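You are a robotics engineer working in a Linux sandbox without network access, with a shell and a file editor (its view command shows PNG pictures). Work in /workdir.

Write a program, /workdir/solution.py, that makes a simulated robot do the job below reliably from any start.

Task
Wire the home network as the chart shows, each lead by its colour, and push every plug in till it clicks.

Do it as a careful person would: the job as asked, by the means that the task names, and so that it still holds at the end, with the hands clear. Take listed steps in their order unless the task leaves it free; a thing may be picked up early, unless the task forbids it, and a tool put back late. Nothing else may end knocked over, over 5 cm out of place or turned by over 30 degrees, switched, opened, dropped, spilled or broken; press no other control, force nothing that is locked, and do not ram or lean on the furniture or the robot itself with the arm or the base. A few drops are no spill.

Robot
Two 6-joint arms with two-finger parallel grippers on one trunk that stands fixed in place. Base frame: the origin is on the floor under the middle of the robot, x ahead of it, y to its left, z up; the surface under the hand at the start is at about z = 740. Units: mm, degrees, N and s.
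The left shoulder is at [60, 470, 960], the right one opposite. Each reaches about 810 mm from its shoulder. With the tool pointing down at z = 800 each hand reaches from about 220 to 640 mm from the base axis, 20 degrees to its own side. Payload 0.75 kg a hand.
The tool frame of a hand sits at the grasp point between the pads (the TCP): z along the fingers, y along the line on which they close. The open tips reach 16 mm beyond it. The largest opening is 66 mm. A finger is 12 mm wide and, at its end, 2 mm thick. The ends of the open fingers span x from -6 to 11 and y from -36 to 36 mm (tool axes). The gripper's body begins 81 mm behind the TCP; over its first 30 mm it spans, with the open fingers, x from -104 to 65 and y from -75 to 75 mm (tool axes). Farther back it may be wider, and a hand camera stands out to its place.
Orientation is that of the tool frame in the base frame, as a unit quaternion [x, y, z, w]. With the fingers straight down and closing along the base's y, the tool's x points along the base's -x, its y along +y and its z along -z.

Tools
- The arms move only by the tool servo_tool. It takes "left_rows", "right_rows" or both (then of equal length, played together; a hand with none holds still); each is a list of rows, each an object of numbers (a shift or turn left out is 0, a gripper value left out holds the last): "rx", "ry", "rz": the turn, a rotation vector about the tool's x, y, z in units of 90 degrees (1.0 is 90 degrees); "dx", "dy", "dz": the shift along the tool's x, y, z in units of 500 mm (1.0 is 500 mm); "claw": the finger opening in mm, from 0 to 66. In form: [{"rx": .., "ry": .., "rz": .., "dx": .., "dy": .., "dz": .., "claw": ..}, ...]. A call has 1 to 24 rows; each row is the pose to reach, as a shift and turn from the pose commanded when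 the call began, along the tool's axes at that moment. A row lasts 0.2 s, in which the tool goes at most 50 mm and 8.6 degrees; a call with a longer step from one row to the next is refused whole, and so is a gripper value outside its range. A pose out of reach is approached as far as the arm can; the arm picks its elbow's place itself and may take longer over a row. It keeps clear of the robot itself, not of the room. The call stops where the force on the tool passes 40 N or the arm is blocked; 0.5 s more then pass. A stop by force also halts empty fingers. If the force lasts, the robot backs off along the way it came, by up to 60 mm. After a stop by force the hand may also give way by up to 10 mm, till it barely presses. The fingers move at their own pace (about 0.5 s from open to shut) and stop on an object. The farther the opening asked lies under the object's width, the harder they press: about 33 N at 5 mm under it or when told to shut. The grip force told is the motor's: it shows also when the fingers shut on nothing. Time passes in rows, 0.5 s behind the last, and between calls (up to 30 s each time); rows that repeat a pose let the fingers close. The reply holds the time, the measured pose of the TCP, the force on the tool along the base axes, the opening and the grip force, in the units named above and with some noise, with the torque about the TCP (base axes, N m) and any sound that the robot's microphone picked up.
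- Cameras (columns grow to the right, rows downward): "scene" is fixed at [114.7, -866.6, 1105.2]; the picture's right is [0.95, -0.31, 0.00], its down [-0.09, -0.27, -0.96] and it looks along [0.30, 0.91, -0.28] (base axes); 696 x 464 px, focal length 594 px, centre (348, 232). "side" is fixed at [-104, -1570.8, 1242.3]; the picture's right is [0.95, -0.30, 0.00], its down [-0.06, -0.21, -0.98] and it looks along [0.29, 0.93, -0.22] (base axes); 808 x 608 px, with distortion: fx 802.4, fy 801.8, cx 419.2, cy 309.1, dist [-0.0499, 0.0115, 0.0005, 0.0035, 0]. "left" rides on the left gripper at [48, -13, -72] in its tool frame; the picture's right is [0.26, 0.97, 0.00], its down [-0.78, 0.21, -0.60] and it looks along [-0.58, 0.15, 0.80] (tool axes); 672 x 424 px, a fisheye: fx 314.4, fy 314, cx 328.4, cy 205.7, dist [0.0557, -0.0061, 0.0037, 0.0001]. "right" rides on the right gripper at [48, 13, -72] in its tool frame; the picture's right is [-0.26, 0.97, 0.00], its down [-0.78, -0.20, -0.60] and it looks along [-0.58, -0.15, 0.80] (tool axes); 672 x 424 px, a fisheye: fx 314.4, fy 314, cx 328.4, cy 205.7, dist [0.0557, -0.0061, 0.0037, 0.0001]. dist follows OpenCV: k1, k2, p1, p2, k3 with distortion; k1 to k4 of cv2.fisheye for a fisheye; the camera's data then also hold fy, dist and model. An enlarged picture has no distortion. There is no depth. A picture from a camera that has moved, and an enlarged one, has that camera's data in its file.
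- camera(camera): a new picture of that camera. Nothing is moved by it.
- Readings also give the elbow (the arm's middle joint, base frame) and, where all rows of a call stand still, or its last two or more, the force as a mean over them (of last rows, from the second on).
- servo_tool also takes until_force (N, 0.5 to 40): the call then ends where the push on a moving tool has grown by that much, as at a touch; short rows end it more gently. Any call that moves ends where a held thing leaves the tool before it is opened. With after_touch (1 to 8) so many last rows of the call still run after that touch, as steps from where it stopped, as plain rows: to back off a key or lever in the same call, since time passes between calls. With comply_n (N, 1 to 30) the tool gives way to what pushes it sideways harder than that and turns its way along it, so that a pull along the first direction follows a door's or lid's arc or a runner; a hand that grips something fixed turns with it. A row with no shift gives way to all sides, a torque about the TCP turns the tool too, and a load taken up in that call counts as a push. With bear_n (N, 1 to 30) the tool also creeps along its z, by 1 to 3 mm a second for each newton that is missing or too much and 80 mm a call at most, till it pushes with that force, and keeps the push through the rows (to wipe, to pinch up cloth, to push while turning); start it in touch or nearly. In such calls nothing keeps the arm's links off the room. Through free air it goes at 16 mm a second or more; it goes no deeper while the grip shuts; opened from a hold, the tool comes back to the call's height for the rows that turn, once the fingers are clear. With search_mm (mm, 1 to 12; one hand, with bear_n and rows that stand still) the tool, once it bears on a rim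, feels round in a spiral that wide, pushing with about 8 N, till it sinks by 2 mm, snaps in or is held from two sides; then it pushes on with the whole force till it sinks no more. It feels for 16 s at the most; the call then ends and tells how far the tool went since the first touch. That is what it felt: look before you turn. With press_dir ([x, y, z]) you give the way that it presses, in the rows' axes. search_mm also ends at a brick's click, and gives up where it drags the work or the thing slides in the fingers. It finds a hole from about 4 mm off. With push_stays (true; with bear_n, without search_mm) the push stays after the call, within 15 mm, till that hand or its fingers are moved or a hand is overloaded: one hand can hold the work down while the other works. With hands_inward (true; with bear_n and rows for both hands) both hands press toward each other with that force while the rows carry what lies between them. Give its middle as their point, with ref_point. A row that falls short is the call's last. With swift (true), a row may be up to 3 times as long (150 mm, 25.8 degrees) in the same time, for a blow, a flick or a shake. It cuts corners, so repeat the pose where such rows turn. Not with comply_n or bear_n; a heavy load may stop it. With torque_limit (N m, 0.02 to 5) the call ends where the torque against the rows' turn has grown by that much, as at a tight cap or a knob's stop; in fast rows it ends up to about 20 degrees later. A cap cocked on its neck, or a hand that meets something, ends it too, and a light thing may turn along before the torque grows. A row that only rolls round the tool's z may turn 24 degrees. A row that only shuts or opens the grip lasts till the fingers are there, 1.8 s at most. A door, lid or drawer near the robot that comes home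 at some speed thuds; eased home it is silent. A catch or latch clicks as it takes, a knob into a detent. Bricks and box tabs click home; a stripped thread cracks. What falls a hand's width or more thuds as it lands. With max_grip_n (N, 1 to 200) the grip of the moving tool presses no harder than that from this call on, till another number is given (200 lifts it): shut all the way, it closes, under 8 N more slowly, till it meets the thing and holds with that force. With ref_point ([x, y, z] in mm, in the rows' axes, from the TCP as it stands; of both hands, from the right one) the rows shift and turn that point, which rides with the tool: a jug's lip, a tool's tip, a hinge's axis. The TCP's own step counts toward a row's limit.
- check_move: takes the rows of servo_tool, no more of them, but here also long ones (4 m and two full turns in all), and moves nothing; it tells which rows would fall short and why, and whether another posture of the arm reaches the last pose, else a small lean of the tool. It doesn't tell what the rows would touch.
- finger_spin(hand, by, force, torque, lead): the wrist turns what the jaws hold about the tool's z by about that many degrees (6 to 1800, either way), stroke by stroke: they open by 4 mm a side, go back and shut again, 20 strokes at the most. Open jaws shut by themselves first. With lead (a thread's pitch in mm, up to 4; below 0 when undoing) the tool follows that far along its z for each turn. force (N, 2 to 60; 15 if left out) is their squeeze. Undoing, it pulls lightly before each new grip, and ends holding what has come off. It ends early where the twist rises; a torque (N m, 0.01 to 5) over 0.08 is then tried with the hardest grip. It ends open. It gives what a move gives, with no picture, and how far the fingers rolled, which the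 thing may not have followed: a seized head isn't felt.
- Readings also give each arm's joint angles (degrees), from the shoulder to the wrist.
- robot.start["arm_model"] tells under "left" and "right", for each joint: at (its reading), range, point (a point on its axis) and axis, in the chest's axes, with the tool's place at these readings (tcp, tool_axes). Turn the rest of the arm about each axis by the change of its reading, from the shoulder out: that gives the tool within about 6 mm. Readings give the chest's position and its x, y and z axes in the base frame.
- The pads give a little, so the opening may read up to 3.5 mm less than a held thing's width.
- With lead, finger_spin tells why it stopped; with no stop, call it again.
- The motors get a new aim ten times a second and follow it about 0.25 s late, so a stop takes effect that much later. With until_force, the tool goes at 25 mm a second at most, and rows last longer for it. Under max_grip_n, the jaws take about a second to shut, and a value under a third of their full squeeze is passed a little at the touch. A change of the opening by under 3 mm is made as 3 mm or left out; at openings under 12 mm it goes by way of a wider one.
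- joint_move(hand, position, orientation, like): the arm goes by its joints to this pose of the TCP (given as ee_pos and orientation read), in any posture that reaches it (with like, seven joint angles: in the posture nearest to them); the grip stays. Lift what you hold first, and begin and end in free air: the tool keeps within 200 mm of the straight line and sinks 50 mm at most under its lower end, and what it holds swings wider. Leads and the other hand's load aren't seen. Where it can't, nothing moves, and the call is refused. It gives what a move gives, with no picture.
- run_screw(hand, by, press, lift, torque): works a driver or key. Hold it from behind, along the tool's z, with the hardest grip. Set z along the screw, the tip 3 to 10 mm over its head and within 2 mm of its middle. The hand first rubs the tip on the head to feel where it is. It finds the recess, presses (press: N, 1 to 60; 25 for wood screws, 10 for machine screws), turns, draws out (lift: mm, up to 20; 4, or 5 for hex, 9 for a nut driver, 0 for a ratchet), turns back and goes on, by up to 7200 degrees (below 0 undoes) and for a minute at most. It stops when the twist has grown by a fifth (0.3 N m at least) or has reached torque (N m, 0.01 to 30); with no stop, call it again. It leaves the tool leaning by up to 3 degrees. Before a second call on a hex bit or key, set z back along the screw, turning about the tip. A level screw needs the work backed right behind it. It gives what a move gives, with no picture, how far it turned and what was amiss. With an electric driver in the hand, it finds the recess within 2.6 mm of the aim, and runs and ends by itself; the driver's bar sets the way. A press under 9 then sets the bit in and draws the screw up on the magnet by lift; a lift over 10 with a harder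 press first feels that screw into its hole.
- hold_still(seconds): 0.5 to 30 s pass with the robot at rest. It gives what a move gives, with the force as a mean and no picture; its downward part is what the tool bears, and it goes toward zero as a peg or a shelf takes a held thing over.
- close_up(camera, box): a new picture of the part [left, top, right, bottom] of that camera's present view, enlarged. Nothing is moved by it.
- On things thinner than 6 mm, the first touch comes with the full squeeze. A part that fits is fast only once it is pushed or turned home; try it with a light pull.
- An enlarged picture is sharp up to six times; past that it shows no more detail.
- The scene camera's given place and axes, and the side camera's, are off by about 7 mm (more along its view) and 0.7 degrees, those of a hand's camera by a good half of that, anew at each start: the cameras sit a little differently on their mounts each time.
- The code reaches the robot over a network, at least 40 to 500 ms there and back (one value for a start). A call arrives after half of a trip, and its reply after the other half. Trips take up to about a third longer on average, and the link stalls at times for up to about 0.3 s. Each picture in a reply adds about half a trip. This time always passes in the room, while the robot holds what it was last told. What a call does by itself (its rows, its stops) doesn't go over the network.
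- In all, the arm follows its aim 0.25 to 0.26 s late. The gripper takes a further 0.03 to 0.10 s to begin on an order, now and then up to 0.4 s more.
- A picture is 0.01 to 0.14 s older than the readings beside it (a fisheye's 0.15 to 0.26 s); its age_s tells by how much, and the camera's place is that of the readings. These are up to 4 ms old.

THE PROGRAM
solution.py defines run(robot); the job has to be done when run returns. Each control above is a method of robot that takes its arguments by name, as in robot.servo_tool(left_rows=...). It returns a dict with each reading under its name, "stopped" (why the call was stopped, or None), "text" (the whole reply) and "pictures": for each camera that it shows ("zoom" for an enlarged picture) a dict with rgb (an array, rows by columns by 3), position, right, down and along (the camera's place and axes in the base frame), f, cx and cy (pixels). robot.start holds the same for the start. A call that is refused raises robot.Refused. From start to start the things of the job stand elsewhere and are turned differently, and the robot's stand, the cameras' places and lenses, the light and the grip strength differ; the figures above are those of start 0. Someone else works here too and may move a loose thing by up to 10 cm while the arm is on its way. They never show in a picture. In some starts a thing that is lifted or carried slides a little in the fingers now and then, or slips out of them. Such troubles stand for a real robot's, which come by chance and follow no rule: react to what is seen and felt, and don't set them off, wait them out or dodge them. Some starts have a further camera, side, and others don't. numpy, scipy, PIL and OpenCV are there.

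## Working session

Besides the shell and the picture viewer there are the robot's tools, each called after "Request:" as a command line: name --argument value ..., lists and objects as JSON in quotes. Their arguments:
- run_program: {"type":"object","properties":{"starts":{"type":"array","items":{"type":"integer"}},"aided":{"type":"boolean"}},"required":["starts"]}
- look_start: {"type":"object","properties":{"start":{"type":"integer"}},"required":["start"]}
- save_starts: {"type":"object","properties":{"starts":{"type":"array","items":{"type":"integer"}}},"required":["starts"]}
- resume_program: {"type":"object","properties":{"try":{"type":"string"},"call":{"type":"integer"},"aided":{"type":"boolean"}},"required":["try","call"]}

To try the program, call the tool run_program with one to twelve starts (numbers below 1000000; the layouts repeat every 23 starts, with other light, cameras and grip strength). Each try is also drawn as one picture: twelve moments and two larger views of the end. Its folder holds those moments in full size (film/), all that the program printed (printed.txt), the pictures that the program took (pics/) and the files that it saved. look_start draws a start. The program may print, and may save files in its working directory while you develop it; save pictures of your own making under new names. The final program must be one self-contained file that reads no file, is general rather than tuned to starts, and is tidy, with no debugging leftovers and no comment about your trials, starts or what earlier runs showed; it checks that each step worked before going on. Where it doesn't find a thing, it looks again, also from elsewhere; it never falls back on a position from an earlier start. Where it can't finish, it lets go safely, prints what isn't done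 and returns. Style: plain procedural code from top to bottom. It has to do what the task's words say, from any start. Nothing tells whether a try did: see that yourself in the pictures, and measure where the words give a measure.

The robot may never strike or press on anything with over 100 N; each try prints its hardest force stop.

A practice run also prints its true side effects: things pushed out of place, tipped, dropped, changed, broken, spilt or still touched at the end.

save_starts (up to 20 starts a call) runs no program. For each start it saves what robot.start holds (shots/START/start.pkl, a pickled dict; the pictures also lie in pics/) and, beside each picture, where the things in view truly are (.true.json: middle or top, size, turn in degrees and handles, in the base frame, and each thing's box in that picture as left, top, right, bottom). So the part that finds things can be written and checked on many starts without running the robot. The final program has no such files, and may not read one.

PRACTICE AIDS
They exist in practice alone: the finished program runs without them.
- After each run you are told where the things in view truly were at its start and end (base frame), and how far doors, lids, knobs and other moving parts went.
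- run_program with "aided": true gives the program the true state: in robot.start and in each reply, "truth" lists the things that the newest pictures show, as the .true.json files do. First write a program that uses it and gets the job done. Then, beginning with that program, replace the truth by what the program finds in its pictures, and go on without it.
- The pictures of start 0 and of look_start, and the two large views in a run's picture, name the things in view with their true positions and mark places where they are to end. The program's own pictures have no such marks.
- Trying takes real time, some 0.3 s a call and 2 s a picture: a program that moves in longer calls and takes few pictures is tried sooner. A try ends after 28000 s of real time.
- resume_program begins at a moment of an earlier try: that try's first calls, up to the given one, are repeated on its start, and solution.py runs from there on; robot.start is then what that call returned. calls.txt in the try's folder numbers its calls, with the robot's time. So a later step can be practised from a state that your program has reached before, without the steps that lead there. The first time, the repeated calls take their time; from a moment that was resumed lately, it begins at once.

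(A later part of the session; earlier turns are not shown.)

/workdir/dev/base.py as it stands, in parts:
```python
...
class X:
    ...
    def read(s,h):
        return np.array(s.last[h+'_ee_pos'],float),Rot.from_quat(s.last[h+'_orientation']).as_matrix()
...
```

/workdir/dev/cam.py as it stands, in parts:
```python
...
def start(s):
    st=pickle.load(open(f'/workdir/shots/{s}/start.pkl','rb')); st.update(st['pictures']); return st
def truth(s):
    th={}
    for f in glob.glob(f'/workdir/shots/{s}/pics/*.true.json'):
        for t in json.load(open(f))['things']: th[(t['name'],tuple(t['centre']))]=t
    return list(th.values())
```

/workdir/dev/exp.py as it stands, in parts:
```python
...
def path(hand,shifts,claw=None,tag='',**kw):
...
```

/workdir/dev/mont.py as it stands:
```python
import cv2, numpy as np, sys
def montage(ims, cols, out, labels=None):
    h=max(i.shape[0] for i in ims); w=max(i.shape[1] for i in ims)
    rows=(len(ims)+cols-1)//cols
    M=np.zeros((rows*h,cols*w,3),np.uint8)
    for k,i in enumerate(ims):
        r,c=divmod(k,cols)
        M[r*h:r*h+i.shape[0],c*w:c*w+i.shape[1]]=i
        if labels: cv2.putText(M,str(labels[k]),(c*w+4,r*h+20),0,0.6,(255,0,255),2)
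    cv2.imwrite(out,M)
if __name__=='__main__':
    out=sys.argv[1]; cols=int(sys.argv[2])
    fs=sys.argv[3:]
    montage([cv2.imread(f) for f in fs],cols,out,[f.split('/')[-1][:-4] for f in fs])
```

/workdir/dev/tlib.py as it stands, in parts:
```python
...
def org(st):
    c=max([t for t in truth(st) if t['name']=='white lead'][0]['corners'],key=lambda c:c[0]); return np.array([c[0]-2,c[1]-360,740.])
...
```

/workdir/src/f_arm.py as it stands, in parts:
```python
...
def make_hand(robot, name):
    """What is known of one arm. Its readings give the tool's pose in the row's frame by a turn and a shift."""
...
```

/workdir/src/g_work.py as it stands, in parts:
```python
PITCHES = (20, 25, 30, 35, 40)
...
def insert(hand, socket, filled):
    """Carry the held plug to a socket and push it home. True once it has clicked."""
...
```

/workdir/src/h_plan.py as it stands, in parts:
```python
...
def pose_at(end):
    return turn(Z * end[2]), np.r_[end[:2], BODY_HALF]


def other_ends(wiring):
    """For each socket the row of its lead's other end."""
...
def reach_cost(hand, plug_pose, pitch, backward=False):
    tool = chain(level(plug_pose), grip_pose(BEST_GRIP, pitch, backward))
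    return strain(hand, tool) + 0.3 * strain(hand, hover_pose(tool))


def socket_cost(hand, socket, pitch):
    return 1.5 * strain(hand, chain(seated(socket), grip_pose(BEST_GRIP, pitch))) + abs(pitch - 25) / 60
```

```bash
cd /workdir && cat src/g_work.py
```

```text
PITCHES = (20, 25, 30, 35, 40)
BEST_GRIP = {"along": -3.0, "tip": 1.5, "opening": 30.0}


def heading(pose):
    return float(np.degrees(np.arctan2(pose[0][1, 0], pose[0][0, 0])))


def level(pose):
    return turn(Z * heading(pose)), np.r_[pose[1][:2], BODY_HALF]


def grip_pose(grip, pitch, backward=False):
    """The tool in the frame of a plug that it grips: the pads' middle at along, their lowest corner at tip."""
    s, c = np.sin(np.radians(pitch)), np.cos(np.radians(pitch))
    ahead = (11 * s - 3.9 * c) * (-1 if backward else 1)
    height = grip["tip"] - BODY_HALF + 16.2 * c + max(8.7 * s, -0.9 * s)
    return tool_axes(pitch, 180 * backward), np.array([grip["along"] - ahead, 0, height])


def hover_pose(tool):
    """Where the hand looks at a plug from before it goes down to this tool pose."""
    return tool[0], tool[1] + 55 * Z + 22 * unit(tool[0][:, 0] * [1, 1, 0])


def seated(socket):
    return np.eye(3), SOCKETS[socket] - BODY_FRONT * X


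def crowding(views, plug, grip):
    """The share of the room that a grip needs which other leads and plugs take up."""
    inner = grip["opening"] / 2
    beside = [[x * (5.5 + 0.2 * (z - grip["tip"])), side * y, z - BODY_HALF]
              for side in (-1, 1) for x in np.linspace(-1, 1, 5) for z in (grip["tip"] + 3, 12, 17)
              for y in np.linspace(BODY_HALF + 2.5, inner + 2 + 0.3 * z, 4)]
    above = [[x, y, BODY_HALF + 2] for x in np.linspace(-8, 8, 7) for y in (-5, 0, 5)]
    P = np.array(beside + above) + grip["along"] * X
    taken = np.full(len(P), np.inf)
    for view in views:
        local = chain(inverse(plug["pose"]), view["camera"])
        uv = project(view["pic"], local, P)
        others = np.max([sample(view["soft"][c], uv[None])[0] for c in COLOURS[1:] if c != plug["colour"]], axis=0)
        if plug["colour"] != "white":
            own = sample(view["soft"][plug["colour"]], uv[None])[0]
            inside = meets_plug(local[1], P - 2 * np.sign(P) * Y) | meets_plug(local[1], P)
            others = np.maximum(others, own * ~inside)
        seen = in_view(view["mask"], uv)
        taken[seen] = np.minimum(taken[seen], others[seen] > 0.35)
    return float(np.where(np.isinf(taken), 0.1, taken).mean())


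def choose_grip(views, plug):
    """The grip that meets the least of other leads, and what it costs."""
    options = []
    for along, dislike in ((-3, 0), (-0.5, 0.2), (-6, 0.2), (-9, 0.8), (3, 1.4), (7, 1.6), (-14, 2.2), (13, 2.5), (-18, 3.5)):
        for tip in (1.5, 5.5):
            for opening in (30.0, 22.0):
                grip = {"along": float(along), "tip": tip, "opening": opening}
                options.append((25 * crowding(views, plug, grip) + dislike + 0.5 * (tip > 2) + 0.2 * (opening < 25), grip))
    return min(options, key=lambda option: option[0])


def hover_over(hand, plug, pitch, backward, filled):
    """Look at a plug from just above it. Gives it as it is now seen, or None where it is no longer there."""
    for _ in range(3):
        colour, pose = plug["colour"], plug["pose"]
        hover = hover_pose(chain(level(pose), grip_pose(BEST_GRIP, pitch, backward)))
        if not np.isfinite(strain(hand, hover)) or not travel(hand, hover, FREE_HEIGHT, 7):
            return None
        wide, close = (hand_view(hand, pic) for pic in look(hand, filled, around=pose[1], size=150)[0])
        near = [f for view in (close, wide) for f in find_plugs(view, colour)
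                if is_plug(f) and np.linalg.norm(f["pose"][1] - pose[1]) < 45]
        if not near:
            return None
        found = max(near, key=lambda f: f["score"] + f["share"] - np.linalg.norm(f["pose"][1] - pose[1]) / 40)["pose"]
        if np.linalg.norm(found[1] - pose[1]) < 12 and abs(heading(chain(inverse(pose), found))) < 15:
            found = fit_plug([close], colour, found, level(found), np.array([5, 5, 1.5, 5, 4, 8]), (2.0, 1.2, 0.7, 0.7))[0]
            return {"colour": colour, "pose": found, "views": [wide]}
        plug = {"colour": colour, "pose": found}
    return None


def close_on(hand, colour, pose, tool, opening):
    """Bring the open fingers down to a tool pose, with a last look at the plug on the way, and shut them on it."""
    R, p = tool
    if not np.isfinite(strain(hand, tool)):
        return False
    set_fingers(hand, opening)
    if not approach(hand, (R, p + 22 * Z), 22 * Z, 1.5):
        return False
    close = hand_view(hand, take_picture(hand, pose[1], 180))
    again, share = fit_plug([close], colour, pose, pose, np.array([2.5, 2.5, 0.7, 3, 2, 3]), (3.0, 1.5, 0.7, 0.7))
    if share < 0.35:
        return False
    p = p + (again[1] - pose[1]) * [1, 1, 0]
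    if not swing(hand, p + 1.5 * Z - tool_pose(hand)[1], np.zeros(3), 38 * Z):
        return False
    for _ in range(2):
        above = tool_pose(hand)[1][2] - p[2]
        if above > 1.0 and not nudge(hand, -min(above, 5) * Z):
            return False
    expected = chain(inverse(tool_pose(hand)), again)
    set_fingers(hand, 0)
    if not 4 < hand["gap"] < 16.5:
        set_fingers(hand, opening)
        return False
    hand["held"], hand["colour"] = square_in_fingers(expected), colour
    return True


def pick_up(hand, plug, pitch, backward, filled):
    """Grip a plug and lift it. The plug's pose in the tool frame is then in hand["held"]."""
    seen = hover_over(hand, plug, pitch, backward, filled)
    if seen is None:
        return False
    pose = seen["pose"]
    grip = choose_grip(seen["views"], seen)[1]
    R, p = level(pose)
    tool = chain((R, p + max(pose[1][2] - BODY_HALF - 1, 0) * Z), grip_pose(grip, pitch, backward))
    if not close_on(hand, plug["colour"], pose, tool, grip["opening"]):
        return False
    out = R[:, 0] * (-25 if grip["along"] < -4 else 0)
    return follow(hand, [np.r_[out + 14 * Z, 0, 0, 0], np.r_[out + 62 * Z, 0, 0, 0]], 12)


def square_in_fingers(held):
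    """The nearest pose with the plug midway between the pads and its sides flat on them."""
    x = unit(held[0][:, 0] * [1, 0, 1])
    y = Y * np.sign(held[0][1, 1])
    return np.c_[x, y, np.cross(x, y)], held[1] * [1, 0, 1]


def measure_held(hand, pic):
    """Fit the held plug in an enlarged picture. True where its outline was found."""
    view = dict(hand_view(hand, pic), camera=hand["mount"])
    prior = square_in_fingers(hand["held"])
    doubt = np.array([1.5, 0.3, 1.5, 1, 4, 1])
    held, share = fit_plug([view], hand["colour"], prior, prior, doubt, (2.0, 1.0, 0.6, 0.6))
    if share < 0.7:
        for tilt, along in ((0, -4), (0, 4), (-12, 0), (12, 0), (-25, 0), (25, 0)):
            start = chain(prior, (turn(Y * tilt), X * along))
            other = fit_plug([view], hand["colour"], start, start, doubt * [3, 1, 2, 1, 3, 1], (3.0, 2.0, 1.0, 0.6, 0.6))
            if other[1] > share + 0.05:
                held, share = other
    if share > 0.5:
        hand["held"] = held
    return share > 0.5


def held_pose(hand):
    return chain(tool_pose(hand), hand["held"])


def for_plug(hand, pose):
    """The tool pose that brings the held plug to a pose."""
    return chain(pose, inverse(hand["held"]))


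def nose(hand):
    R, p = held_pose(hand)
    return p + NOSE_TIPS[hand["colour"]] * R[:, 0]


def fit_to_insert(hand, socket):
    """Whether the plug is held well enough, and so that the fingers stay clear of the device."""
    R, p = tool = for_plug(hand, seated(socket))
    front = np.linspace([-0.9, 0, 16.2], [-29, 0, -60], 30) @ R.T + p
    top = next(top for y0, y1, top in CASES if y0 < SOCKETS[socket, 1] < y1)
    lowest = min(front[0, 2], (R @ [8.7, 0, 16.2] + p)[2])
    return (12.5 < hand["gap"] < 15.5 and front[front[:, 2] < top, 0].max() < -3.5 and front[0, 0] > -18
            and lowest < SOCKET_Z and np.isfinite(strain(hand, tool)))


def line_up(hand, socket):
    """Bring the nose just in front of the socket, each time from straight ahead of it."""
    for gap in (6.0, 3.0, 2.5, 2.5, 2.5, 2.5, 2.5):
        error = SOCKETS[socket] - gap * X - nose(hand)
        if gap < 3 and abs(error[0]) < 2 and np.linalg.norm(error[1:]) < 0.6:
            break
        if not swing(hand, error, np.zeros(3), -28 * X):
            return False
    return True


def press(hand, force, **options):
    """Push the held plug toward the row with a force. True where it was heard to click."""
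    way = (X @ tool_pose(hand)[0]).tolist()
    reply = send(hand, [{}] * 6, bear_n=force, press_dir=way, **options)
    return any(word in str(reply.get("heard", "")) for word in ("snap", "click"))


def push_home(hand, search):
    """Push the lined-up plug in, step by step harder, till it clicks. Gives up while it stands on the rim."""
    if search and press(hand, 10, search_mm=3):
        return True
    for force in (8, 13, 18, 24, 30, 30):
        if press(hand, force, comply_n=3):
            return True
        if hand["gap"] < 10 or nose(hand)[0] < (1.5 if force < 13 else 3.2):
            return False
    return False


def insert(hand, socket, filled):
    """Carry the held plug to a socket and push it home. True once it has clicked."""
    def before(gap, above=0.0):
        return for_plug(hand, (np.eye(3), SOCKETS[socket] + [-NOSE_TIPS[hand["colour"]] - gap, 0, above]))

    if not travel(hand, before(45, 28), CARRY_HEIGHT, 8, 25):
        return False
    pics, _ = look(hand, filled, around=held_pose(hand)[1], size=170)
    if not (measure_held(hand, pics[1]) and fit_to_insert(hand, socket)):
        return False
    for attempt in range(4):
        if not approach(hand, before(13), -28 * X, 2.0):
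            return False
        pics, _ = look(hand, filled, (2, 2, 2, 0.6, 0.6, 0.6), (held_pose(hand)[1] + SOCKETS[socket]) / 2, 200)
        if not (measure_held(hand, pics[1]) and fit_to_insert(hand, socket)):
            return False
        if np.linalg.norm(angles(held_pose(hand)[0])) > 2 and not approach(hand, before(13), -28 * X, 2.0):
            return False
        if not line_up(hand, socket):
            return False
        if push_home(hand, attempt > 0):
            return True
        if hand["gap"] < 10 or not nudge(hand, -X * (max(nose(hand)[0], 0) + 22), pace=6):
            return False
    return False


def let_go(hand, opening, back):
    """Open the fingers, draw them back a little and lift them clear."""
    set_fingers(hand, opening)
    hand["held"] = None
    follow(hand, [np.r_[back + 4 * Z, 0, 0, 0], np.r_[back + 60 * Z, 0, 0, 0]], 10)


def put_down(hand, spot):
    """Lay the held plug on the table at a pose."""
    R, p = for_plug(hand, spot)
    lowest = min((R @ [x, 0, 16.2])[2] for x in (-0.9, 8.7)) + p[2]
    p = p + Z * max(1.0, 2.0 - lowest)
    if travel(hand, (R, p + 25 * Z), CARRY_HEIGHT, 6, 25):
        go(hand, (R, p), 2.0, 3, 10)
    let_go(hand, 28, np.zeros(3))
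```

```bash
cd /workdir && cat src/h_plan.py; cat dev/t_plan.py; cat dev/debug.py; cat dev/tlib.py
```

```text
# The plan is made on a table of lead ends: row k holds x, y and heading of the plug that belongs in socket k, and
# the last row the white lead's fixed end.
CORD_LENGTH = 363.0
HOMES = np.array([[-BODY_FRONT, y, 0] for y in SOCKETS[:, 1]] + [[-BOOT_END - 5, 360, 0]])
SPOTS = np.array([[x, y, 0] for x in range(-55, -160, -25) for y in range(-440, 301, 20)], float)
TABLE_EDGE = 240.0


def pose_at(end):
    return turn(Z * end[2]), np.r_[end[:2], BODY_HALF]


def other_ends(wiring):
    """For each socket the row of its lead's other end."""
    mate = np.full(len(SOCKETS), len(SOCKETS))
    for sockets in wiring.values():
        if len(sockets) == 2:
            mate[sockets] = sockets[::-1]
    return mate


def cord_paths(ends, mate):
    """For each end, about where its cord lies."""
    a = np.radians(ends[:, 2])
    back = -np.c_[np.cos(a), np.sin(a)]
    boot = ends[:, :2] - BOOT_END * back
    own = np.arange(len(mate))
    span = np.linalg.norm(boot[own] - boot[mate], axis=1)[:, None]
    bulge = 0.573 * np.sqrt(np.maximum(CORD_LENGTH ** 2 - span ** 2, 0))
    t = np.linspace(0, 1, 26)[:, None]
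    weights = np.hstack([(1 - t) ** 3, 3 * t * (1 - t) ** 2, 3 * t * t * (1 - t), t ** 3])
    return weights @ np.stack([boot[own], boot[own] + bulge * back[own], boot[mate] + bulge * back[mate], boot[mate]], 1)


def clutter(places, ends, mate):
    """For each place and each socket's plug: what it costs to grip it there, among the other leads."""
    paths = np.concatenate([cord_paths(ends, mate), ends[:-1, None, :2]], 1)
    apart = ((places[:, None, None, :2] - paths[None]) ** 2).sum(3).min(2)
    own = np.arange(len(mate))
    foreign = (own[:, None] != own) & (mate[:, None] != own)
    return (3 * np.exp(-apart / 26 ** 2)[:, None, :] * foreign).max(2)


def misfit(place, socket, ends, mate):
    """By how many mm an end at place comes too near to crossing its lead's other end, or too far from it."""
    other = ends[mate[socket]]
    apart = (place[..., 1] - other[1]) * np.sign(HOMES[socket, 1] - HOMES[mate[socket], 1])
    return np.maximum(0, np.maximum(65 - apart, np.linalg.norm(place[..., :2] - other[:2], axis=-1) - 290))


def after_move(state, socket, place, reach, mate):
    """The state once an end lies at place. A loose other end turns outward as its cord is spread."""
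    ends, reaches, loose = state["ends"].copy(), state["reach"].copy(), list(state["loose"])
    ends[socket], reaches[socket] = place, reach
    if reach is None:
        loose.remove(socket)
    for k in {socket, mate[socket]} & set(loose):
        spread = np.linalg.norm(ends[k, :2] - ends[mate[k], :2])
        ends[k, 2] = np.clip(0.3 * (spread - 130), 0, 60) * np.sign(HOMES[k, 1] - HOMES[mate[k], 1])
    return dict(state, ends=ends, reach=reaches, loose=loose)


def work_left(state, mate, to_socket):
    """A guess at the cost of finishing."""
    ends, loose = state["ends"], state["loose"]
    cost = 0.8 * np.diag(clutter(ends[:-1], ends, mate))[loose].sum()
    for k in loose:
        cost += 1 + min((state["reach"][k] + to_socket[k]).min(), 1.6)
        if mate[k] in loose:
            cost += min(misfit(HOMES[j], j, ends, mate) for j in (k, mate[k])) / 300
    return cost


def next_states(state, mate, to_socket, to_spot, spot_cost, first_costs):
    """The states one move on: each loose end into its socket, or onto one of the few best spots."""
    ends, loose = state["ends"], state["loose"]
    crowded, crowded_now = clutter(SPOTS, ends, mate), np.diag(clutter(ends[:-1], ends, mate))
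    for k in loose:
        grip, direct, spots = first_costs(k) if state["first"] is None else (
            crowded_now[k], (state["reach"][k] + to_socket[k]).min(), (state["reach"][k] + to_spot).min(1) + crowded[:, k])
        so_far = state["cost"] + 1 + grip
        direct += (misfit(HOMES[k], k, ends, mate) / 20) ** 2 * (mate[k] in loose)
        if direct < 40:
            yield dict(after_move(state, k, HOMES[k], None, mate), cost=so_far + direct, first=state["first"] or (k, None))
        spots = spots + spot_cost + (misfit(SPOTS, k, ends, mate) / 20) ** 2
        merit = spots + abs(SPOTS[:, 1] - HOMES[k, 1]) / 200 + np.minimum((to_spot + to_socket[k]).min(1), 1.6)
        for _ in range(3):
            best = merit.argmin()
            if merit[best] < 40:
                yield dict(after_move(state, k, SPOTS[best], to_spot[best], mate), cost=so_far + spots[best],
                           first=state["first"] or (k, SPOTS[best]))
            merit[np.linalg.norm(SPOTS - SPOTS[best], axis=1) < 55] = np.inf


def plan_move(ends, loose, reach, mate, to_socket, to_spot, spot_cost, first_costs):
    """The first move (socket, spot or None) of the cheapest way to finish that a beam search finds."""
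    beam, best = [{"ends": ends, "reach": reach, "loose": loose, "cost": 0.0, "first": None, "log": []}], None
    for _ in range(26):
        states = [s for state in beam for s in next_states(state, mate, to_socket, to_spot, spot_cost, first_costs)]
        ranked = sorted(((s["cost"] + work_left(s, mate, to_socket), k) for k, s in enumerate(states)))
        beam, seen = [], set()
        for total, k in ranked:
            key = (states[k]["ends"][:, :2] // 40).tobytes()
            if best and total >= best["cost"] or len(beam) == 16:
                break
            if not states[k]["loose"]:
                best = states[k]
            elif key not in seen:
                beam.append(states[k])
            seen.add(key)
    return best


def reach_cost(hand, plug_pose, pitch, backward=False):
    tool = chain(level(plug_pose), grip_pose(BEST_GRIP, pitch, backward))
    return strain(hand, tool) + 0.3 * strain(hand, hover_pose(tool))


def socket_cost(hand, socket, pitch):
    return 1.5 * strain(hand, chain(seated(socket), grip_pose(BEST_GRIP, pitch))) + abs(pitch - 25) / 60
import sys; sys.path.insert(0,'/workdir/dev')
from tlib import *
import tlib
class R_: pass
r=R_(); r.start=start(0)
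hands=[make_hand(r,'right'),make_hand(r,'left')]
wiring=dict(white=[0],yellow=[1,2],blue=[3,6],green=[4,7],red=[5,8]); mate=other_ends(wiring)
name={k:c[0]+('B' if k==min(v) else 'A') for c,v in wiring.items() for k in v}
am=tlib.after_move
def after(state,k,place,reach,mate):
    s=am(state,k,place,reach,mate); s['log']=state['log']+[(k,None if reach is None else place,state['cost'])]; return s
tlib.after_move=after
for s in map(int,sys.argv[1:]):
    O=org(s); T=truth(s); ends=HOMES.copy()
    for h in hands: h['shift']=-O
    for c,v in wiring.items():
        P=sorted([(*(np.array(t['centre'])-O)[:2],(t['yaw']+270)%360-180) for t in T if t['name']==c+' plug'],key=lambda a:-a[1])
        ends[v]=P
    t0=time.time()
    to_socket=np.array([[min(socket_cost(h,k,p) for p in PITCHES) for h in hands] for k in range(9)])
    to_spot=np.array([[min(reach_cost(h,pose_at(e),p) for p in PITCHES) for h in hands] for e in SPOTS])
    reach=np.array([[min(reach_cost(h,pose_at(e),p) for p in PITCHES) for h in hands] for e in ends[:9]])
    spot_cost=np.maximum(0,TABLE_EDGE+170-O[0]-SPOTS[:,0])/100
    cl=clutter(SPOTS,ends,mate); cn=np.diag(clutter(ends[:-1],ends,mate))
    t1=time.time()
    b=plan_move(ends,list(range(9)),reach,mate,to_socket,to_spot,spot_cost,lambda k:(cn[k],(reach[k]+to_socket[k]).min(),(reach[k]+to_spot).min(1)+cl[:,k]))
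    c=[l[2] for l in b['log']]+[b['cost']]
    print(s,f"{t1-t0:.1f}s {time.time()-t1:.1f}s n={len(b['log'])} cost={b['cost']:.1f}",' '.join(f"{name[k]}{'!' if p is None else '(%d,%d)'%tuple(p[:2])}"+(f"[{c[i+1]-c[i]-1:.1f}]" if c[i+1]-c[i]>1.6 else '') for i,(k,p,_) in enumerate(b['log'])))
    if s==0: print(to_socket.T)


# ---- development layer ----
import pickle, time
np.set_printoptions(precision=1,suppress=True,linewidth=220)
DBG=dict(out=None,pics=[],depth=0,t=0,truth=None,O=None,calls=0,events=[])
def say(*a): print(' '*DBG['depth']+f"[{DBG['calls']}]",*a,file=DBG['out'],flush=True)
def fmt(a):
    if isinstance(a,tuple) and len(a)==2 and getattr(a[0],'shape',0)==(3,3): return f"<{a[1]} {angles(a[0])}>"
    if isinstance(a,dict):
        if 'robot' in a: return a['name']
        if 'colour' in a: return f"{a['colour']}@{a['pose'][1]} h{heading(a['pose']):.0f}"
        if 'along' in a: return str(list(a.values()))
        return '{}'
    if isinstance(a,(list,tuple)): return '['+','.join(fmt(b) for b in a)+']' if len(a)<10 else '[..]'
    if isinstance(a,float): return f'{a:.2f}'
    return str(a)
def wrap(name,after=None,args=True):
    f=globals()[name]
    def g(*a,**k):
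        if args: say('>',name,*[fmt(b) for b in a])
        DBG['depth']+=1
        r=f(*a,**k)
        DBG['depth']-=1
        if after: after(r,*a,**k)
        else: say('<',name,fmt(r))
        return r
    globals()[name]=g
def tr_plug(colour,p):
    if not DBG['truth'] or DBG['O'] is None: return ''
    T=[t for t in DBG['truth'] if t['name']==colour+' plug']
    if not T: return ''
    t=min(T,key=lambda t:np.linalg.norm(t['centre']-DBG['O']-p)); return f"TRUE {np.array(t['centre'])-DBG['O']} h{(t['yaw']+270)%360-180} t{t['tilt']}"
def a_send(r,hand,rows,**k):
    DBG['calls']+=1
    extra=[l for l in r['text'].split('\n') if not l.startswith(('left','right','chest','time','stops so far','stopped in'))]
    d=tool_pose(hand)[0]@[rows[-1].get(n,0)*500 for n in('dx','dy','dz')]
    s=f"nose {nose(hand)} {angles(held_pose(hand)[0])}" if hand['held'] is not None else ''
    say('.',hand['name'][0],'d',d,'at',tool_pose(hand)[1],s,'F',hand['force'],'gap',hand['gap'],{a:b for a,b in k.items() if a!='press_dir'} or '','STOP '+str(r['stopped'])[:110] if r['stopped'] else '',extra or '',np.array(r[hand['name']+'_joint angles'])[4:].astype(int))
def a_pic(r,hand,around=None,size=0):
    DBG['calls']+=1
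    p={k:v for k,v in r.items() if k!='rgb'}; p.update(jpg=cv2.imencode('.png',r['rgb'])[1],cam=hand['name'],mount=hand['mount'],gap=hand['gap'],tool=tool_pose(hand),read=hand['read'],held=hand['held'],truth=DBG['truth'],tag=str(DBG['calls']),colour=hand.get('colour'))
    DBG['pics'].append(p)
def a_look(r,hand,*a,**k):
    for p in DBG['pics'][-len(r[0]):]: p['prior']=p['tool']; p['tool']=tool_pose(hand); p['filled']=list(a[0])
    say('look pic',len(DBG['pics'])-len(r[0]),hand['name'],r[1],DBG['loc'],hand['shift'],angles(hand['turn']))
def a_locate(r,*a): DBG['loc']=(r[1],round(r[2],2))
def a_fit(r,views,colour,*a):
    if views[0]['pic'].get('model')!='fisheye': say('fit pic',len(DBG['pics'])-1,colour,fmt(r[0]),round(r[1],2),tr_plug(colour,r[0][1]) if r[0][1][0]<-20 else '')
def a_held(r,hand,pic): say('held',r,fmt(held_pose(hand)),tr_plug(hand['colour'],held_pose(hand)[1]))
def a_survey(r,*a,**k):
    for p in r[0]: say('  plug',fmt(p),round(p['score'],2),round(p['share'],2),tr_plug(p['colour'],p['pose'][1]))
def a_grip(r,views,plug):
    if DBG['depth']>0: say('grip',fmt(r))
class Spy:
    def __init__(s,r): s.r=r; s.start=r.start; s.Refused=r.Refused
    def __getattr__(s,n):
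        def f(**k):
            o=getattr(s.r,n)(**k)
            if o.get('truth'): DBG['truth']=o['truth']
            return o
        return f
wrap('send',a_send,False); wrap('take_picture',a_pic,False); wrap('look',a_look,False); wrap('locate',a_locate,False)
wrap('fit_plug',a_fit,False); wrap('measure_held',a_held,False); wrap('survey',a_survey,False); wrap('choose_grip',a_grip,False)
wrap('work_on',lambda r,*a:say('< work_on filled',a[-1]),False)
for n in ('pick_up','insert','put_down','push_home'): wrap(n)
wrap('fit_to_insert',args=False)
if 'read_chart' not in globals():
    def read_chart(hands): return dict(white=[0],yellow=[1,2],blue=[3,6],green=[4,7],red=[5,8])
else: wrap('read_chart',lambda r,*a:say('chart',r),False)
_run=run
def run(robot):
    DBG['out']=open('log.txt','w')
    for t in robot.start.get('truth') or []:
        if t['name']=='white lead':
            c=max(t['corners'],key=lambda c:c[0]); DBG['O']=np.array([c[0]-2,c[1]-360,740.])
    t0=time.process_time()
    try: _run(Spy(robot))
    finally:
        say('cpu',time.process_time()-t0); pickle.dump(dict(pics=DBG['pics'],O=DBG['O']),open('log.pkl','wb'))
import sys,time,pickle,glob; sys.path.insert(0,'/workdir/dev')
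from cam import start,truth
from mont import montage
for f in sorted(glob.glob('/workdir/src/[a-z]_*.py')): exec(open(f).read())
np.set_printoptions(precision=2,suppress=True,linewidth=200)
def rd(r,h): return Rotation.from_quat(r[h+'_orientation']).as_matrix(),np.array(r[h+'_ee_pos'],float)
def org(st):
    c=max([t for t in truth(st) if t['name']=='white lead'][0]['corners'],key=lambda c:c[0]); return np.array([c[0]-2,c[1]-360,740.])
def yaw_of(R): return np.degrees(np.arctan2(R[1,0],R[0,0]))
def draw(im,pic,camera,plug,col=(255,0,255)):
    local=chain(inverse(plug),camera); P,T,N=plug_outline(local[1])
    for u in project(pic,local,np.vstack([P,[[NOSE_TIP,-5.8,4],[NOSE_TIP,5.8,4]]])): cv2.circle(im,tuple((u*8).astype(int)),8,col,-1,cv2.LINE_AA,3)
def load(run):
    return pickle.load(open(glob.glob(f'/workdir/runs/{run}*')[0]+'/log.pkl','rb'))
def pic_of(p):
    q=dict(p); q['rgb']=cv2.imdecode(p['jpg'],1); return q
def hand_of(p):
    return dict(name=p['cam'],mount=p['mount'],gap=p['gap'],read=p['tool'],turn=np.eye(3),shift=np.zeros(3),held=p['held'],colour=p['colour'])
def view_of(p): return hand_view(hand_of(p),pic_of(p))
```

```bash
cd /workdir && sed -n '/^def is_plug/,/development layer/p' runs/011_start0/solution.py 2>/dev/null || sed -n '/^def is_plug/,/development layer/p' solution.py; ls runs/011_start0 runs/011_start0/film; cat dev/brief.sh dev/show.py dev/last.py
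```

```text
def is_plug(found):
    return found["score"] > 0.5 and found["share"] > 0.45 and found["score"] + found["share"] > 1.25


def survey(hands, wiring, filled, closely=False):
    """Look over the table from above. Gives the loose plugs and the views."""
    views = []
    for hand in hands:
        places = [(290, 310, 1000, 0), (290, 50, 1000, 3)]
        if closely:
            places += [(330, 90, 920, 5), (270, 180, 930, -8), (370, 260, 920, 0), (340, 420, 940, 0), (260, 430, 960, -8)]
        for place in places:
            pose = lookout(hand, *place)
            if np.isfinite(strain(hand, pose)):
                travel(hand, pose, FREE_HEIGHT, 15, 45)
                views.append(hand_view(hand, look(hand, filled, (6, 6, 6, 1.5, 1.5, 1.5), least=60)[0][0]))
        park(hand)
    plugs = []
    for colour, sockets in wiring.items():
        wanted = sum(socket not in filled for socket in sockets)
        found = [dict(f, views=[view]) for view in views if wanted for f in find_plugs(view, colour) if is_plug(f)]
        found.sort(key=lambda f: -f["score"] - f["share"] + np.linalg.norm(f["pose"][1] - f["views"][0]["camera"][1]) / 600)
        kept = []
        for f in found:
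            if len(kept) < wanted and all(np.linalg.norm(f["pose"][1] - g["pose"][1]) > 14 for g in kept):
                kept.append(f)
        plugs += kept
    return plugs, views


def clearance_map(views, plugs, moved):
    """For each place on the table, how far the nearest other lead or plug is."""
    grid = np.stack(np.broadcast_arrays(MAP_X[:, None], MAP_Y[None], 5.0), -1)
    taken = np.zeros(grid.shape[:2], bool)
    for view in views:
        leads = np.any([view["soft"][c] > 0.35 for c in COLOURS[1:] if c != moved["colour"]], axis=0) & ~view["mask"]
        taken |= sample(leads.astype(np.uint8), project(view["pic"], view["camera"], grid), cv2.INTER_NEAREST, 0) > 0
    for plug in plugs:
        if plug is not moved:
            for x in range(-60, 25, 6):
                taken |= np.linalg.norm(grid - (plug["pose"][1] + x * plug["pose"][0][:, 0]), axis=2) < 8
    return 2 * cv2.distanceTransform((~taken).astype(np.uint8), cv2.DIST_L2, 3)


def reach_cost(hand, plug_pose, pitch, backward=False):
    tool = chain(level(plug_pose), grip_pose(BEST_GRIP, pitch, backward))
    return strain(hand, tool) + 0.3 * strain(hand, hover_pose(tool))


def direct_way(hands, plug_pose, socket):
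    """The best hand and pitch to take a plug from the table straight to a socket: cost, hand, pitch."""
    ways = []
    for hand in hands:
        for pitch in PITCHES:
            cost = 1.5 * strain(hand, chain(seated(socket), grip_pose(BEST_GRIP, pitch))) + abs(pitch - 25) / 40
            if np.isfinite(cost):
                cost += reach_cost(hand, plug_pose, pitch)
            ways.append((cost, hand, pitch))
    return min(ways, key=lambda way: way[0])


def resting_places(hands, plug, socket, anchor, clearance):
    """Poses to lay a plug down in, best first, with their costs: clear of other leads and good to go on from."""
    places = []
    table_edge = 265 + hands[0]["shift"][0]
    for x in np.arange(-70, table_edge + 45, -25):
        for y in np.arange(-440, 321, 20):
            if anchor is not None and np.hypot(x - anchor[0], y - anchor[1]) > LEAD_SPAN - 40:
                continue
            for yaw in (0, -25, 25, -60, 60, -95, 95):
                pose = (turn(Z * yaw), np.array([x, y, BODY_HALF]))
                line = pose[1] + np.arange(-30, 26, 8)[:, None] * pose[0][:, 0]
                room = sample(clearance, np.c_[line[:, 1] - MAP_Y[0], line[:, 0] - MAP_X[0]][None] / 2).min()
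                cost = (max(0, 26 - room) / 8) ** 2 + abs(yaw) / 40 + abs(y - SOCKETS[socket, 1]) / 150 + abs(x + 120) / 100
                places.append((cost + np.linalg.norm(pose[1] - plug["pose"][1]) / 300, pose))
    places.sort(key=lambda place: place[0])
    return places


def detour(hands, plug, socket, places, ways):
    """The best of the ways (cost, hand, pitch, backward) to lay a plug nearer: cost, way and place."""
    best = (np.inf, None, None)
    for cost, pose in places:
        if cost >= best[0]:
            break
        first, way = min(((way[0] + reach_cost(way[1], pose, *way[2:]), way) for way in ways), key=lambda w: w[0])
        if cost + first < best[0]:
            total = cost + first + min(direct_way(hands, pose, socket)[0], 12)
            if total < best[0]:
                best = (total, way, pose)
    return best


def assign(plugs, wiring, filled):
    """Give each loose plug its socket, so that a lead doesn't cross itself, and say where the other end is."""
    for colour, sockets in wiring.items():
        free = sorted((s for s in sockets if s not in filled), key=lambda s: SOCKETS[s, 1])
        ends = sorted((p for p in plugs if p["colour"] == colour), key=lambda p: p["pose"][1][1])
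        fixed = [SOCKETS[s] for s in sockets if s in filled] + [JACK] * (len(sockets) == 1)
        if len(ends) == 1:
            free.sort(key=lambda s: abs(SOCKETS[s, 1] - ends[0]["pose"][1][1]))
        for plug, socket in zip(ends, free):
            plug["socket"] = socket
            plug["anchor"] = fixed[0] if fixed else None
            plug["mate"] = next((p["pose"][1] for p in ends if p is not plug), None)


def urgency_cost(plug, plugs):
    """What speaks against taking this plug now."""
    here, there = plug["pose"][1], SOCKETS[plug["socket"]]
    cost = choose_grip(plug["views"], plug)[0] - 1.0 * (plug["anchor"] is not None)
    if plug["mate"] is not None:
        cost += 2.0 * ((here[1] - plug["mate"][1]) * (there[1] - plug["mate"][1]) < 0)
        cost += max(0, np.linalg.norm(there - plug["mate"]) - LEAD_SPAN + 60) / 60
    for other in plugs:
        x, y, _ = other["pose"][1]
        if other is not plug and abs(y - there[1]) < 40:
            cost += 2.0 if x > -110 else 1.0
    return cost


def work_on(hands, plug, plugs, views, filled):
    """Take one plug to its socket, or lay it where that can be done next."""
    socket = plug["socket"]
    cost, hand, pitch = direct_way(hands, plug["pose"], socket)
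    places = resting_places(hands, plug, socket, plug["anchor"], clearance_map(views, plugs, plug))
    backward, spot = False, None
    if cost > 3:
        ways = [(reach_cost(h, plug["pose"], p, b) + b, h, p, b) for h in hands for p in (-10, 0, 10) + PITCHES for b in (False, True)]
        ways = [way for way in ways if np.isfinite(way[0])]
        total, way, place = detour(hands, plug, socket, places, ways) if ways else (np.inf, None, None)
        if total + 1 < cost:
            (_, hand, pitch, backward), spot = way, place
        elif not np.isfinite(cost):
            return
    if pick_up(hand, plug, pitch, backward, filled):
        if spot is None and insert(hand, socket, filled):
            filled.append(socket)
            let_go(hand, 32, -18 * X)
    if hand["held"] is not None and hand["gap"] > 3:
        if spot is None:
            spot = detour(hands, plug, socket, places, [(0, hand, pitch, backward)])[2]
        put_down(hand, level(plug["pose"]) if spot is None else spot)
    hand["held"] = None
    park(hand)


def run(robot):
    hands = [make_hand(robot, "right"), make_hand(robot, "left")]
    if not find_row(hands):
        print("Not done: the devices were not found, so nothing is plugged in.")
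        return
    wiring = read_chart(hands)
    if wiring is None:
        print("Not done: the chart could not be read, so nothing is plugged in.")
        return
    filled, tries = [], {}
    for _ in range(30):
        if len(filled) == len(SOCKETS):
            break
        plugs, views = survey(hands, wiring, filled)
        if not plugs:
            plugs, views = survey(hands, wiring, filled, closely=True)
        if not plugs:
            break
        assign(plugs, wiring, filled)
        plug = min(plugs, key=lambda p: urgency_cost(p, plugs) + 0.7 * tries.get(p["socket"], 0))
        tries[plug["socket"]] = tries.get(plug["socket"], 0) + 1
        work_on(hands, plug, plugs, views, filled)
    for socket in filled:
        hand = hands[int(SOCKETS[socket, 1] - hands[0]["shift"][1] > 0)]
        pose = (tool_axes(22), seated(socket)[1] + [-30, 0, 85])
        hand["colour"] = next(c for c in wiring if socket in wiring[c])
        if hand is not locals().get("last", hand):
            park(last)
        last = hand
        travel(hand, pose, FREE_HEIGHT - 5, 8)
        look(hand, filled, around=seated(socket)[1], size=150)
    for hand in hands:
        park(hand)
    for socket, name in enumerate(SOCKET_NAMES):
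        if socket not in filled:
            print("Not done: no plug clicked into", name)


# ---- development layer ----
runs/011_start0:
calls.txt
film
film.png
log.pkl
log.txt
pics
printed.txt
solution.py

runs/011_start0/film:
00_0s.png
01_53s.png
02_90s.png
03_153s.png
04_218s.png
05_337s.png
06_470s.png
07_686s.png
08_801s.png
09_988s.png
10_1163s.png
11_1395s.png
#!/bin/sh
grep -E "STOP|> (pick_up|insert|put_down)|< (pick_up|insert|push_home|fit_to_insert) False|  plug |heard|chart" runs/$1*/log.txt | sed -E 's/ d \[[^]]*\] at \[[^]]*\]//; s/\[[ 0-9-]*\]$//' | cut -c1-${2:-170}
import sys,pickle,cv2,numpy as np,glob
sys.path.insert(0,'/workdir/dev')
from mont import montage
run=glob.glob(f'/workdir/runs/{sys.argv[1]}*')[0]; L=pickle.load(open(f'{run}/log.pkl','rb'))['pics']
idx=[int(a) for a in sys.argv[3:]]
def im(p):
    a=cv2.imdecode(p['jpg'],1)[:,:,::-1] if 'jpg' in p else p['rgb'][:,:,::-1]
    s=min(672/a.shape[1],520/a.shape[0],1); return cv2.resize(a,None,fx=s,fy=s,interpolation=cv2.INTER_AREA)
montage([im(L[i]) for i in idx],int(sys.argv[2]),'/workdir/viz/a.png',[f"{i} {L[i]['tag']}" for i in idx])
import sys,re,glob,pickle,cv2,numpy as np
sys.path.insert(0,'/workdir/dev')
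from mont import montage
ims=[];lab=[]
for run in sys.argv[1:]:
    d=glob.glob(f'/workdir/runs/{run}')[0]; L=pickle.load(open(d+'/log.pkl','rb'))['pics']
    idx=[i for i,p in enumerate(L) if p.get('model')=='fisheye' and p['tool'][1][2]>230 and abs(p['read'][1][1])<120 and 'prior' in p][-2:]
    for i in idx: ims.append(cv2.imdecode(L[i]['jpg'],1)[:300,:,::-1]); lab.append(f'{run} {i}')
montage(ims,2,'/workdir/viz/a.png',lab)
```

View /workdir/start0/pics/000_scene.png

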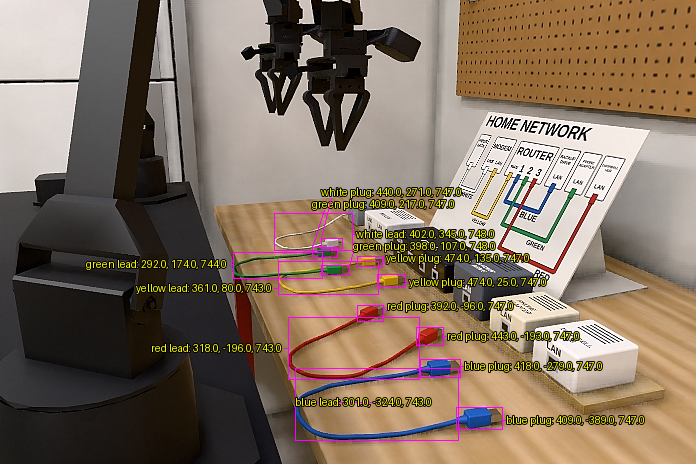

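```bash
cd /workdir && cat > /tmp/t1.py <<'EOF'
import sys; sys.path.insert(0,'/workdir/dev')
from tlib import *
class R_: pass
r=R_(); r.start=start(0)
hands=[make_hand(r,'right'),make_hand(r,'left')]
wiring=dict(white=[0],yellow=[1,2],blue=[3,6],green=[4,7],red=[5,8]); mate=other_ends(wiring)
for s in range(23):
    O=org(s); T=truth(s); ends=HOMES.copy()
    for h in hands: h['shift']=-O
    for c,v in wiring.items():
        P=sorted([(*(np.array(t['centre'])-O)[:2],(t['yaw']+270)%360-180) for t in T if t['name']==c+' plug'],key=lambda a:-a[1])
        ends[v]=P
    to_socket=np.array([[min(socket_cost(h,k,p) for p in PITCHES) for h in hands] for k in range(9)])
    reach=np.array([[min(reach_cost(h,pose_at(e),p) for p in PITCHES) for h in hands] for e in ends[:9]])
    print(s,O[:2].astype(int),'sock',to_socket.min(1).round(1),'reach',reach.min(1).round(1))
EOF
python3 /tmp/t1.py
```

```text
0 [525  35] sock [0.  0.  0.  0.  0.4 0.1 0.  0.  0.1] reach [0.  0.  0.  0.1 0.  0.  1.4 0.  0.1]
1 [525 -15] sock [0.  0.  0.  0.4 0.1 0.  0.  0.1 0.1] reach [0.  0.  0.  1.9 0.  0.  2.9 0.  0. ]
2 [525  35] sock [0.  0.  0.  0.  0.4 0.1 0.  0.  0.1] reach [0.5 0.  0.  1.1 0.  0.  2.2 0.  0. ]
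3 [525  35] sock [0.  0.  0.  0.  0.4 0.1 0.  0.  0.1] reach [0. 0. 0. 0. 0. 0. 0. 0. 0.]
4 [525 -15] sock [0.  0.  0.  0.4 0.1 0.  0.  0.1 0.1] reach [0.  0.  0.  1.9 0.  0.  2.7 0.  0. ]
5 [525 -15] sock [0.  0.  0.  0.4 0.1 0.  0.  0.1 0.1] reach [0.  0.  0.  1.2 0.  0.  2.4 0.  0. ]
6 [525  85] sock [0.1 0.  0.  0.  0.  0.4 0.  0.  0.1] reach [0.9 0.  0.  0.  0.6 0.  0.  0.1 0. ]
7 [475  35] sock [0.1 0.  0.  0.  0.1 0.  0.  0.  0.3] reach [0. 0. 0. 0. 0. 0. 0. 0. 0.]
8 [525  85] sock [0.1 0.  0.  0.  0.  0.4 0.  0.  0.1] reach [0.1 0.  0.  0.  0.  0.  0.  0.  0. ]
9 [525  35] sock [0.  0.  0.  0.  0.4 0.1 0.  0.  0.1] reach [0. 0. 0. 0. 0. 0. 0. 0. 0.]
10 [525  35] sock [0.  0.  0.  0.  0.4 0.1 0.  0.  0.1] reach [0.  0.  0.  0.  0.  0.  0.2 0.  0.2]
11 [525 135] sock [0.1 0.1 0.  0.  0.  0.  0.1 0.  0. ] reach [1.  0.  0.  0.2 0.  0.  0.9 0.  0. ]
12 [475  85] sock [0.2 0.1 0.  0.  0.  0.1 0.  0.  0.1] reach [1.7 0.  0.  0.  0.  0.  0.3 0.  0. ]
13 [525  35] sock [0.  0.  0.  0.  0.4 0.1 0.  0.  0.1] reach [0.2 0.  0.  1.1 0.  0.  3.5 0.  0. ]
14 [525  35] sock [0.  0.  0.  0.  0.4 0.1 0.  0.  0.1] reach [0.1 0.  0.  1.8 0.  0.  1.1 0.  0. ]
15 [525  35] sock [0.  0.  0.  0.  0.4 0.1 0.  0.  0.1] reach [0.2 0.  0.  0.  0.  0.  0.5 0.  0. ]
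16 [525 -65] sock [0.  0.  0.4 0.1 0.  0.  0.  0.1 0.2] reach [0.  0.  0.  1.8 0.  0.  0.4 0.  0.7]
17 [525  85] sock [0.1 0.  0.  0.  0.  0.4 0.  0.  0.1] reach [1.  0.  0.  0.  0.  0.  0.8 0.  0. ]
18 [475  85] sock [0.2 0.1 0.  0.  0.  0.1 0.  0.  0.1] reach [0.7 0.  0.  0.4 0.  0.  2.2 0.  0. ]
19 [525  35] sock [0.  0.  0.  0.  0.4 0.1 0.  0.  0.1] reach [0.  0.  0.  2.5 0.  0.  1.9 0.  0. ]
20 [525 -15] sock [0.  0.  0.  0.4 0.1 0.  0.  0.1 0.1] reach [0.  0.  0.  0.1 0.  0.  1.7 0.  0. ]
21 [525  35] sock [0.  0.  0.  0.  0.4 0.1 0.  0.  0.1] reach [0.4 0.  0.  1.  0.  0.  1.1 0.  0. ]
22 [525  35] sock [0.  0.  0.  0.  0.4 0.1 0.  0.  0.1] reach [0.4 0.  0.  0.  0.  0.  0.  0.  0. ]
```

```bash
cd /workdir && python3 - <<'EOF'
import re
s=open('src/h_plan.py').read()
s=s.replace("""        beam, seen = [], set()
""","""        beam, seen = [], set()
        if DEBUG and ranked: print(len(ranked), round(ranked[0][0],1), [(k,None if p is None else tuple(p[:2].astype(int).tolist())) for k,p,_ in states[ranked[0][1]]["log"]])
""")
open('/tmp/h_dbg.py','w').write('DEBUG=1\n'+s)
t=open('dev/t_plan.py').read().replace("am=tlib.after_move","exec(open('/tmp/h_dbg.py').read(),tlib.__dict__); plan_move=tlib.plan_move; am=tlib.after_move")
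open('/tmp/t_plan.py','w').write(t)
EOF
python3 /tmp/t_plan.py 1 2>&1 | cut -c1-330 | tail -32
```

```text
32 16.7 [(5, None)]
500 16.7 [(5, None), (0, None)]
466 17.1 [(5, None), (0, None), (8, None)]
440 17.2 [(7, (-55, -100)), (4, (-130, -20)), (1, None), (2, None)]
406 17.2 [(5, None), (7, (-80, -120)), (4, (-130, -20)), (1, None), (2, None)]
368 17.2 [(5, None), (7, (-80, -120)), (4, (-130, -20)), (0, None), (1, None), (2, None)]
304 17.2 [(5, None), (7, (-80, -120)), (4, (-130, -20)), (0, None), (1, None), (2, None), (4, None)]
256 17.4 [(5, None), (8, None), (7, (-130, -80)), (4, (-130, -20)), (0, None), (1, None), (2, None), (7, None)]
208 17.4 [(5, None), (8, None), (7, (-130, -80)), (4, (-130, -20)), (0, None), (1, None), (2, None), (7, None), (4, None)]
164 18.3 [(7, (-55, -100)), (4, (-130, -20)), (0, None), (1, None), (2, None), (4, None), (7, (-55, -200)), (5, None), (8, None), (7, None)]
169 19.3 [(7, (-55, -100)), (4, (-130, -20)), (0, None), (1, None), (2, None), (4, None), (7, (-55, -200)), (5, None), (7, (-55, -200)), (8, None), (7, None)]
169 20.3 [(7, (-55, -100)), (4, (-130, -20)), (0, None), (1, None), (2, None), (4, None), (7, (-55, -200)), (5, None), (7, (-105, -160)), (7, (-55, -200)), (8, None), (7, None)]
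169 21.3 [(7, (-55, -100)), (4, (-130, -20)), (0, None), (1, None), (2, None), (4, None), (7, (-55, -200)), (5, None), (7, (-105, -160)), (7, (-105, -160)), (7, (-55, -200)), (8, None), (7, None)]
169 22.3 [(7, (-55, -100)), (4, (-130, -20)), (0, None), (1, None), (2, None), (4, None), (7, (-55, -200)), (5, None), (7, (-105, -160)), (7, (-105, -160)), (7, (-105, -160)), (7, (-55, -200)), (8, None), (7, None)]
169 23.3 [(7, (-55, -100)), (4, (-130, -20)), (0, None), (1, None), (2, None), (4, None), (7, (-55, -200)), (5, None), (7, (-105, -160)), (7, (-105, -160)), (7, (-105, -160)), (7, (-105, -160)), (7, (-55, -200)), (8, None), (7, None)]
169 24.3 [(7, (-55, -100)), (4, (-130, -20)), (0, None), (1, None), (2, None), (4, None), (7, (-55, -200)), (5, None), (7, (-105, -160)), (7, (-105, -160)), (7, (-105, -160)), (7, (-105, -160)), (7, (-105, -160)), (7, (-55, -200)), (8, None), (7, None)]
169 25.3 [(7, (-55, -100)), (4, (-130, -20)), (0, None), (1, None), (2, None), (4, None), (7, (-55, -200)), (5, None), (7, (-105, -160)), (7, (-105, -160)), (7, (-105, -160)), (7, (-105, -160)), (7, (-105, -160)), (7, (-105, -160)), (7, (-55, -200)), (8, None), (7, None)]
169 26.3 [(7, (-55, -100)), (4, (-130, -20)), (0, None), (1, None), (2, None), (4, None), (7, (-55, -200)), (5, None), (7, (-105, -160)), (7, (-105, -160)), (7, (-105, -160)), (7, (-105, -160)), (7, (-105, -160)), (7, (-105, -160)), (7, (-105, -160)), (7, (-55, -200)), (8, None), (7, None)]
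169 27.3 [(7, (-55, -100)), (4, (-130, -20)), (0, None), (1, None), (2, None), (4, None), (7, (-55, -200)), (5, None), (7, (-105, -160)), (7, (-105, -160)), (7, (-105, -160)), (7, (-105, -160)), (7, (-105, -160)), (7, (-105, -160)), (7, (-105, -160)), (7, (-105, -160)), (7, (-55, -200)), (8, None), (7, None)]
169 28.3 [(7, (-55, -100)), (4, (-130, -20)), (0, None), (1, None), (2, None), (4, None), (7, (-55, -200)), (5, None), (7, (-105, -160)), (7, (-105, -160)), (7, (-105, -160)), (7, (-105, -160)), (7, (-105, -160)), (7, (-105, -160)), (7, (-105, -160)), (7, (-105, -160)), (7, (-105, -160)), (7, (-55, -200)), (8, None), (7, None)]
169 29.3 [(7, (-55, -100)), (4, (-130, -20)), (0, None), (1, None), (2, None), (4, None), (7, (-55, -200)), (5, None), (7, (-105, -160)), (7, (-105, -160)), (7, (-105, -160)), (7, (-105, -160)), (7, (-105, -160)), (7, (-105, -160)), (7, (-105, -160)), (7, (-105, -160)), (7, (-105, -160)), (7, (-105, -160)), (7, (-55, -200)), (8,
169 30.3 [(7, (-55, -100)), (4, (-130, -20)), (0, None), (1, None), (2, None), (4, None), (7, (-55, -200)), (5, None), (7, (-105, -160)), (7, (-105, -160)), (7, (-105, -160)), (7, (-105, -160)), (7, (-105, -160)), (7, (-105, -160)), (7, (-105, -160)), (7, (-105, -160)), (7, (-105, -160)), (7, (-105, -160)), (7, (-105, -160)), (7
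169 31.3 [(7, (-55, -100)), (4, (-130, -20)), (0, None), (1, None), (2, None), (4, None), (7, (-55, -200)), (5, None), (7, (-105, -160)), (7, (-105, -160)), (7, (-105, -160)), (7, (-105, -160)), (7, (-105, -160)), (7, (-105, -160)), (7, (-105, -160)), (7, (-105, -160)), (7, (-105, -160)), (7, (-105, -160)), (7, (-105, -160)), (7
169 32.3 [(7, (-55, -100)), (4, (-130, -20)), (0, None), (1, None), (2, None), (4, None), (7, (-55, -200)), (5, None), (7, (-105, -160)), (7, (-105, -160)), (7, (-105, -160)), (7, (-105, -160)), (7, (-105, -160)), (7, (-105, -160)), (7, (-105, -160)), (7, (-105, -160)), (7, (-105, -160)), (7, (-105, -160)), (7, (-105, -160)), (7
169 33.3 [(7, (-55, -100)), (4, (-130, -20)), (0, None), (1, None), (2, None), (4, None), (7, (-55, -200)), (5, None), (7, (-105, -160)), (7, (-105, -160)), (7, (-105, -160)), (7, (-105, -160)), (7, (-105, -160)), (7, (-105, -160)), (7, (-105, -160)), (7, (-105, -160)), (7, (-105, -160)), (7, (-105, -160)), (7, (-105, -160)), (7
169 34.3 [(7, (-55, -100)), (4, (-130, -20)), (0, None), (1, None), (2, None), (4, None), (7, (-55, -200)), (5, None), (7, (-105, -160)), (7, (-105, -160)), (7, (-105, -160)), (7, (-105, -160)), (7, (-105, -160)), (7, (-105, -160)), (7, (-105, -160)), (7, (-105, -160)), (7, (-105, -160)), (7, (-105, -160)), (7, (-105, -160)), (7
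Traceback (most recent call last):
  File "/tmp/t_plan.py", line 27, in <module>
    c=[l[2] for l in b['log']]+[b['cost']]
                     ~^^^^^^^
TypeError: 'NoneType' object is not subscriptable
```

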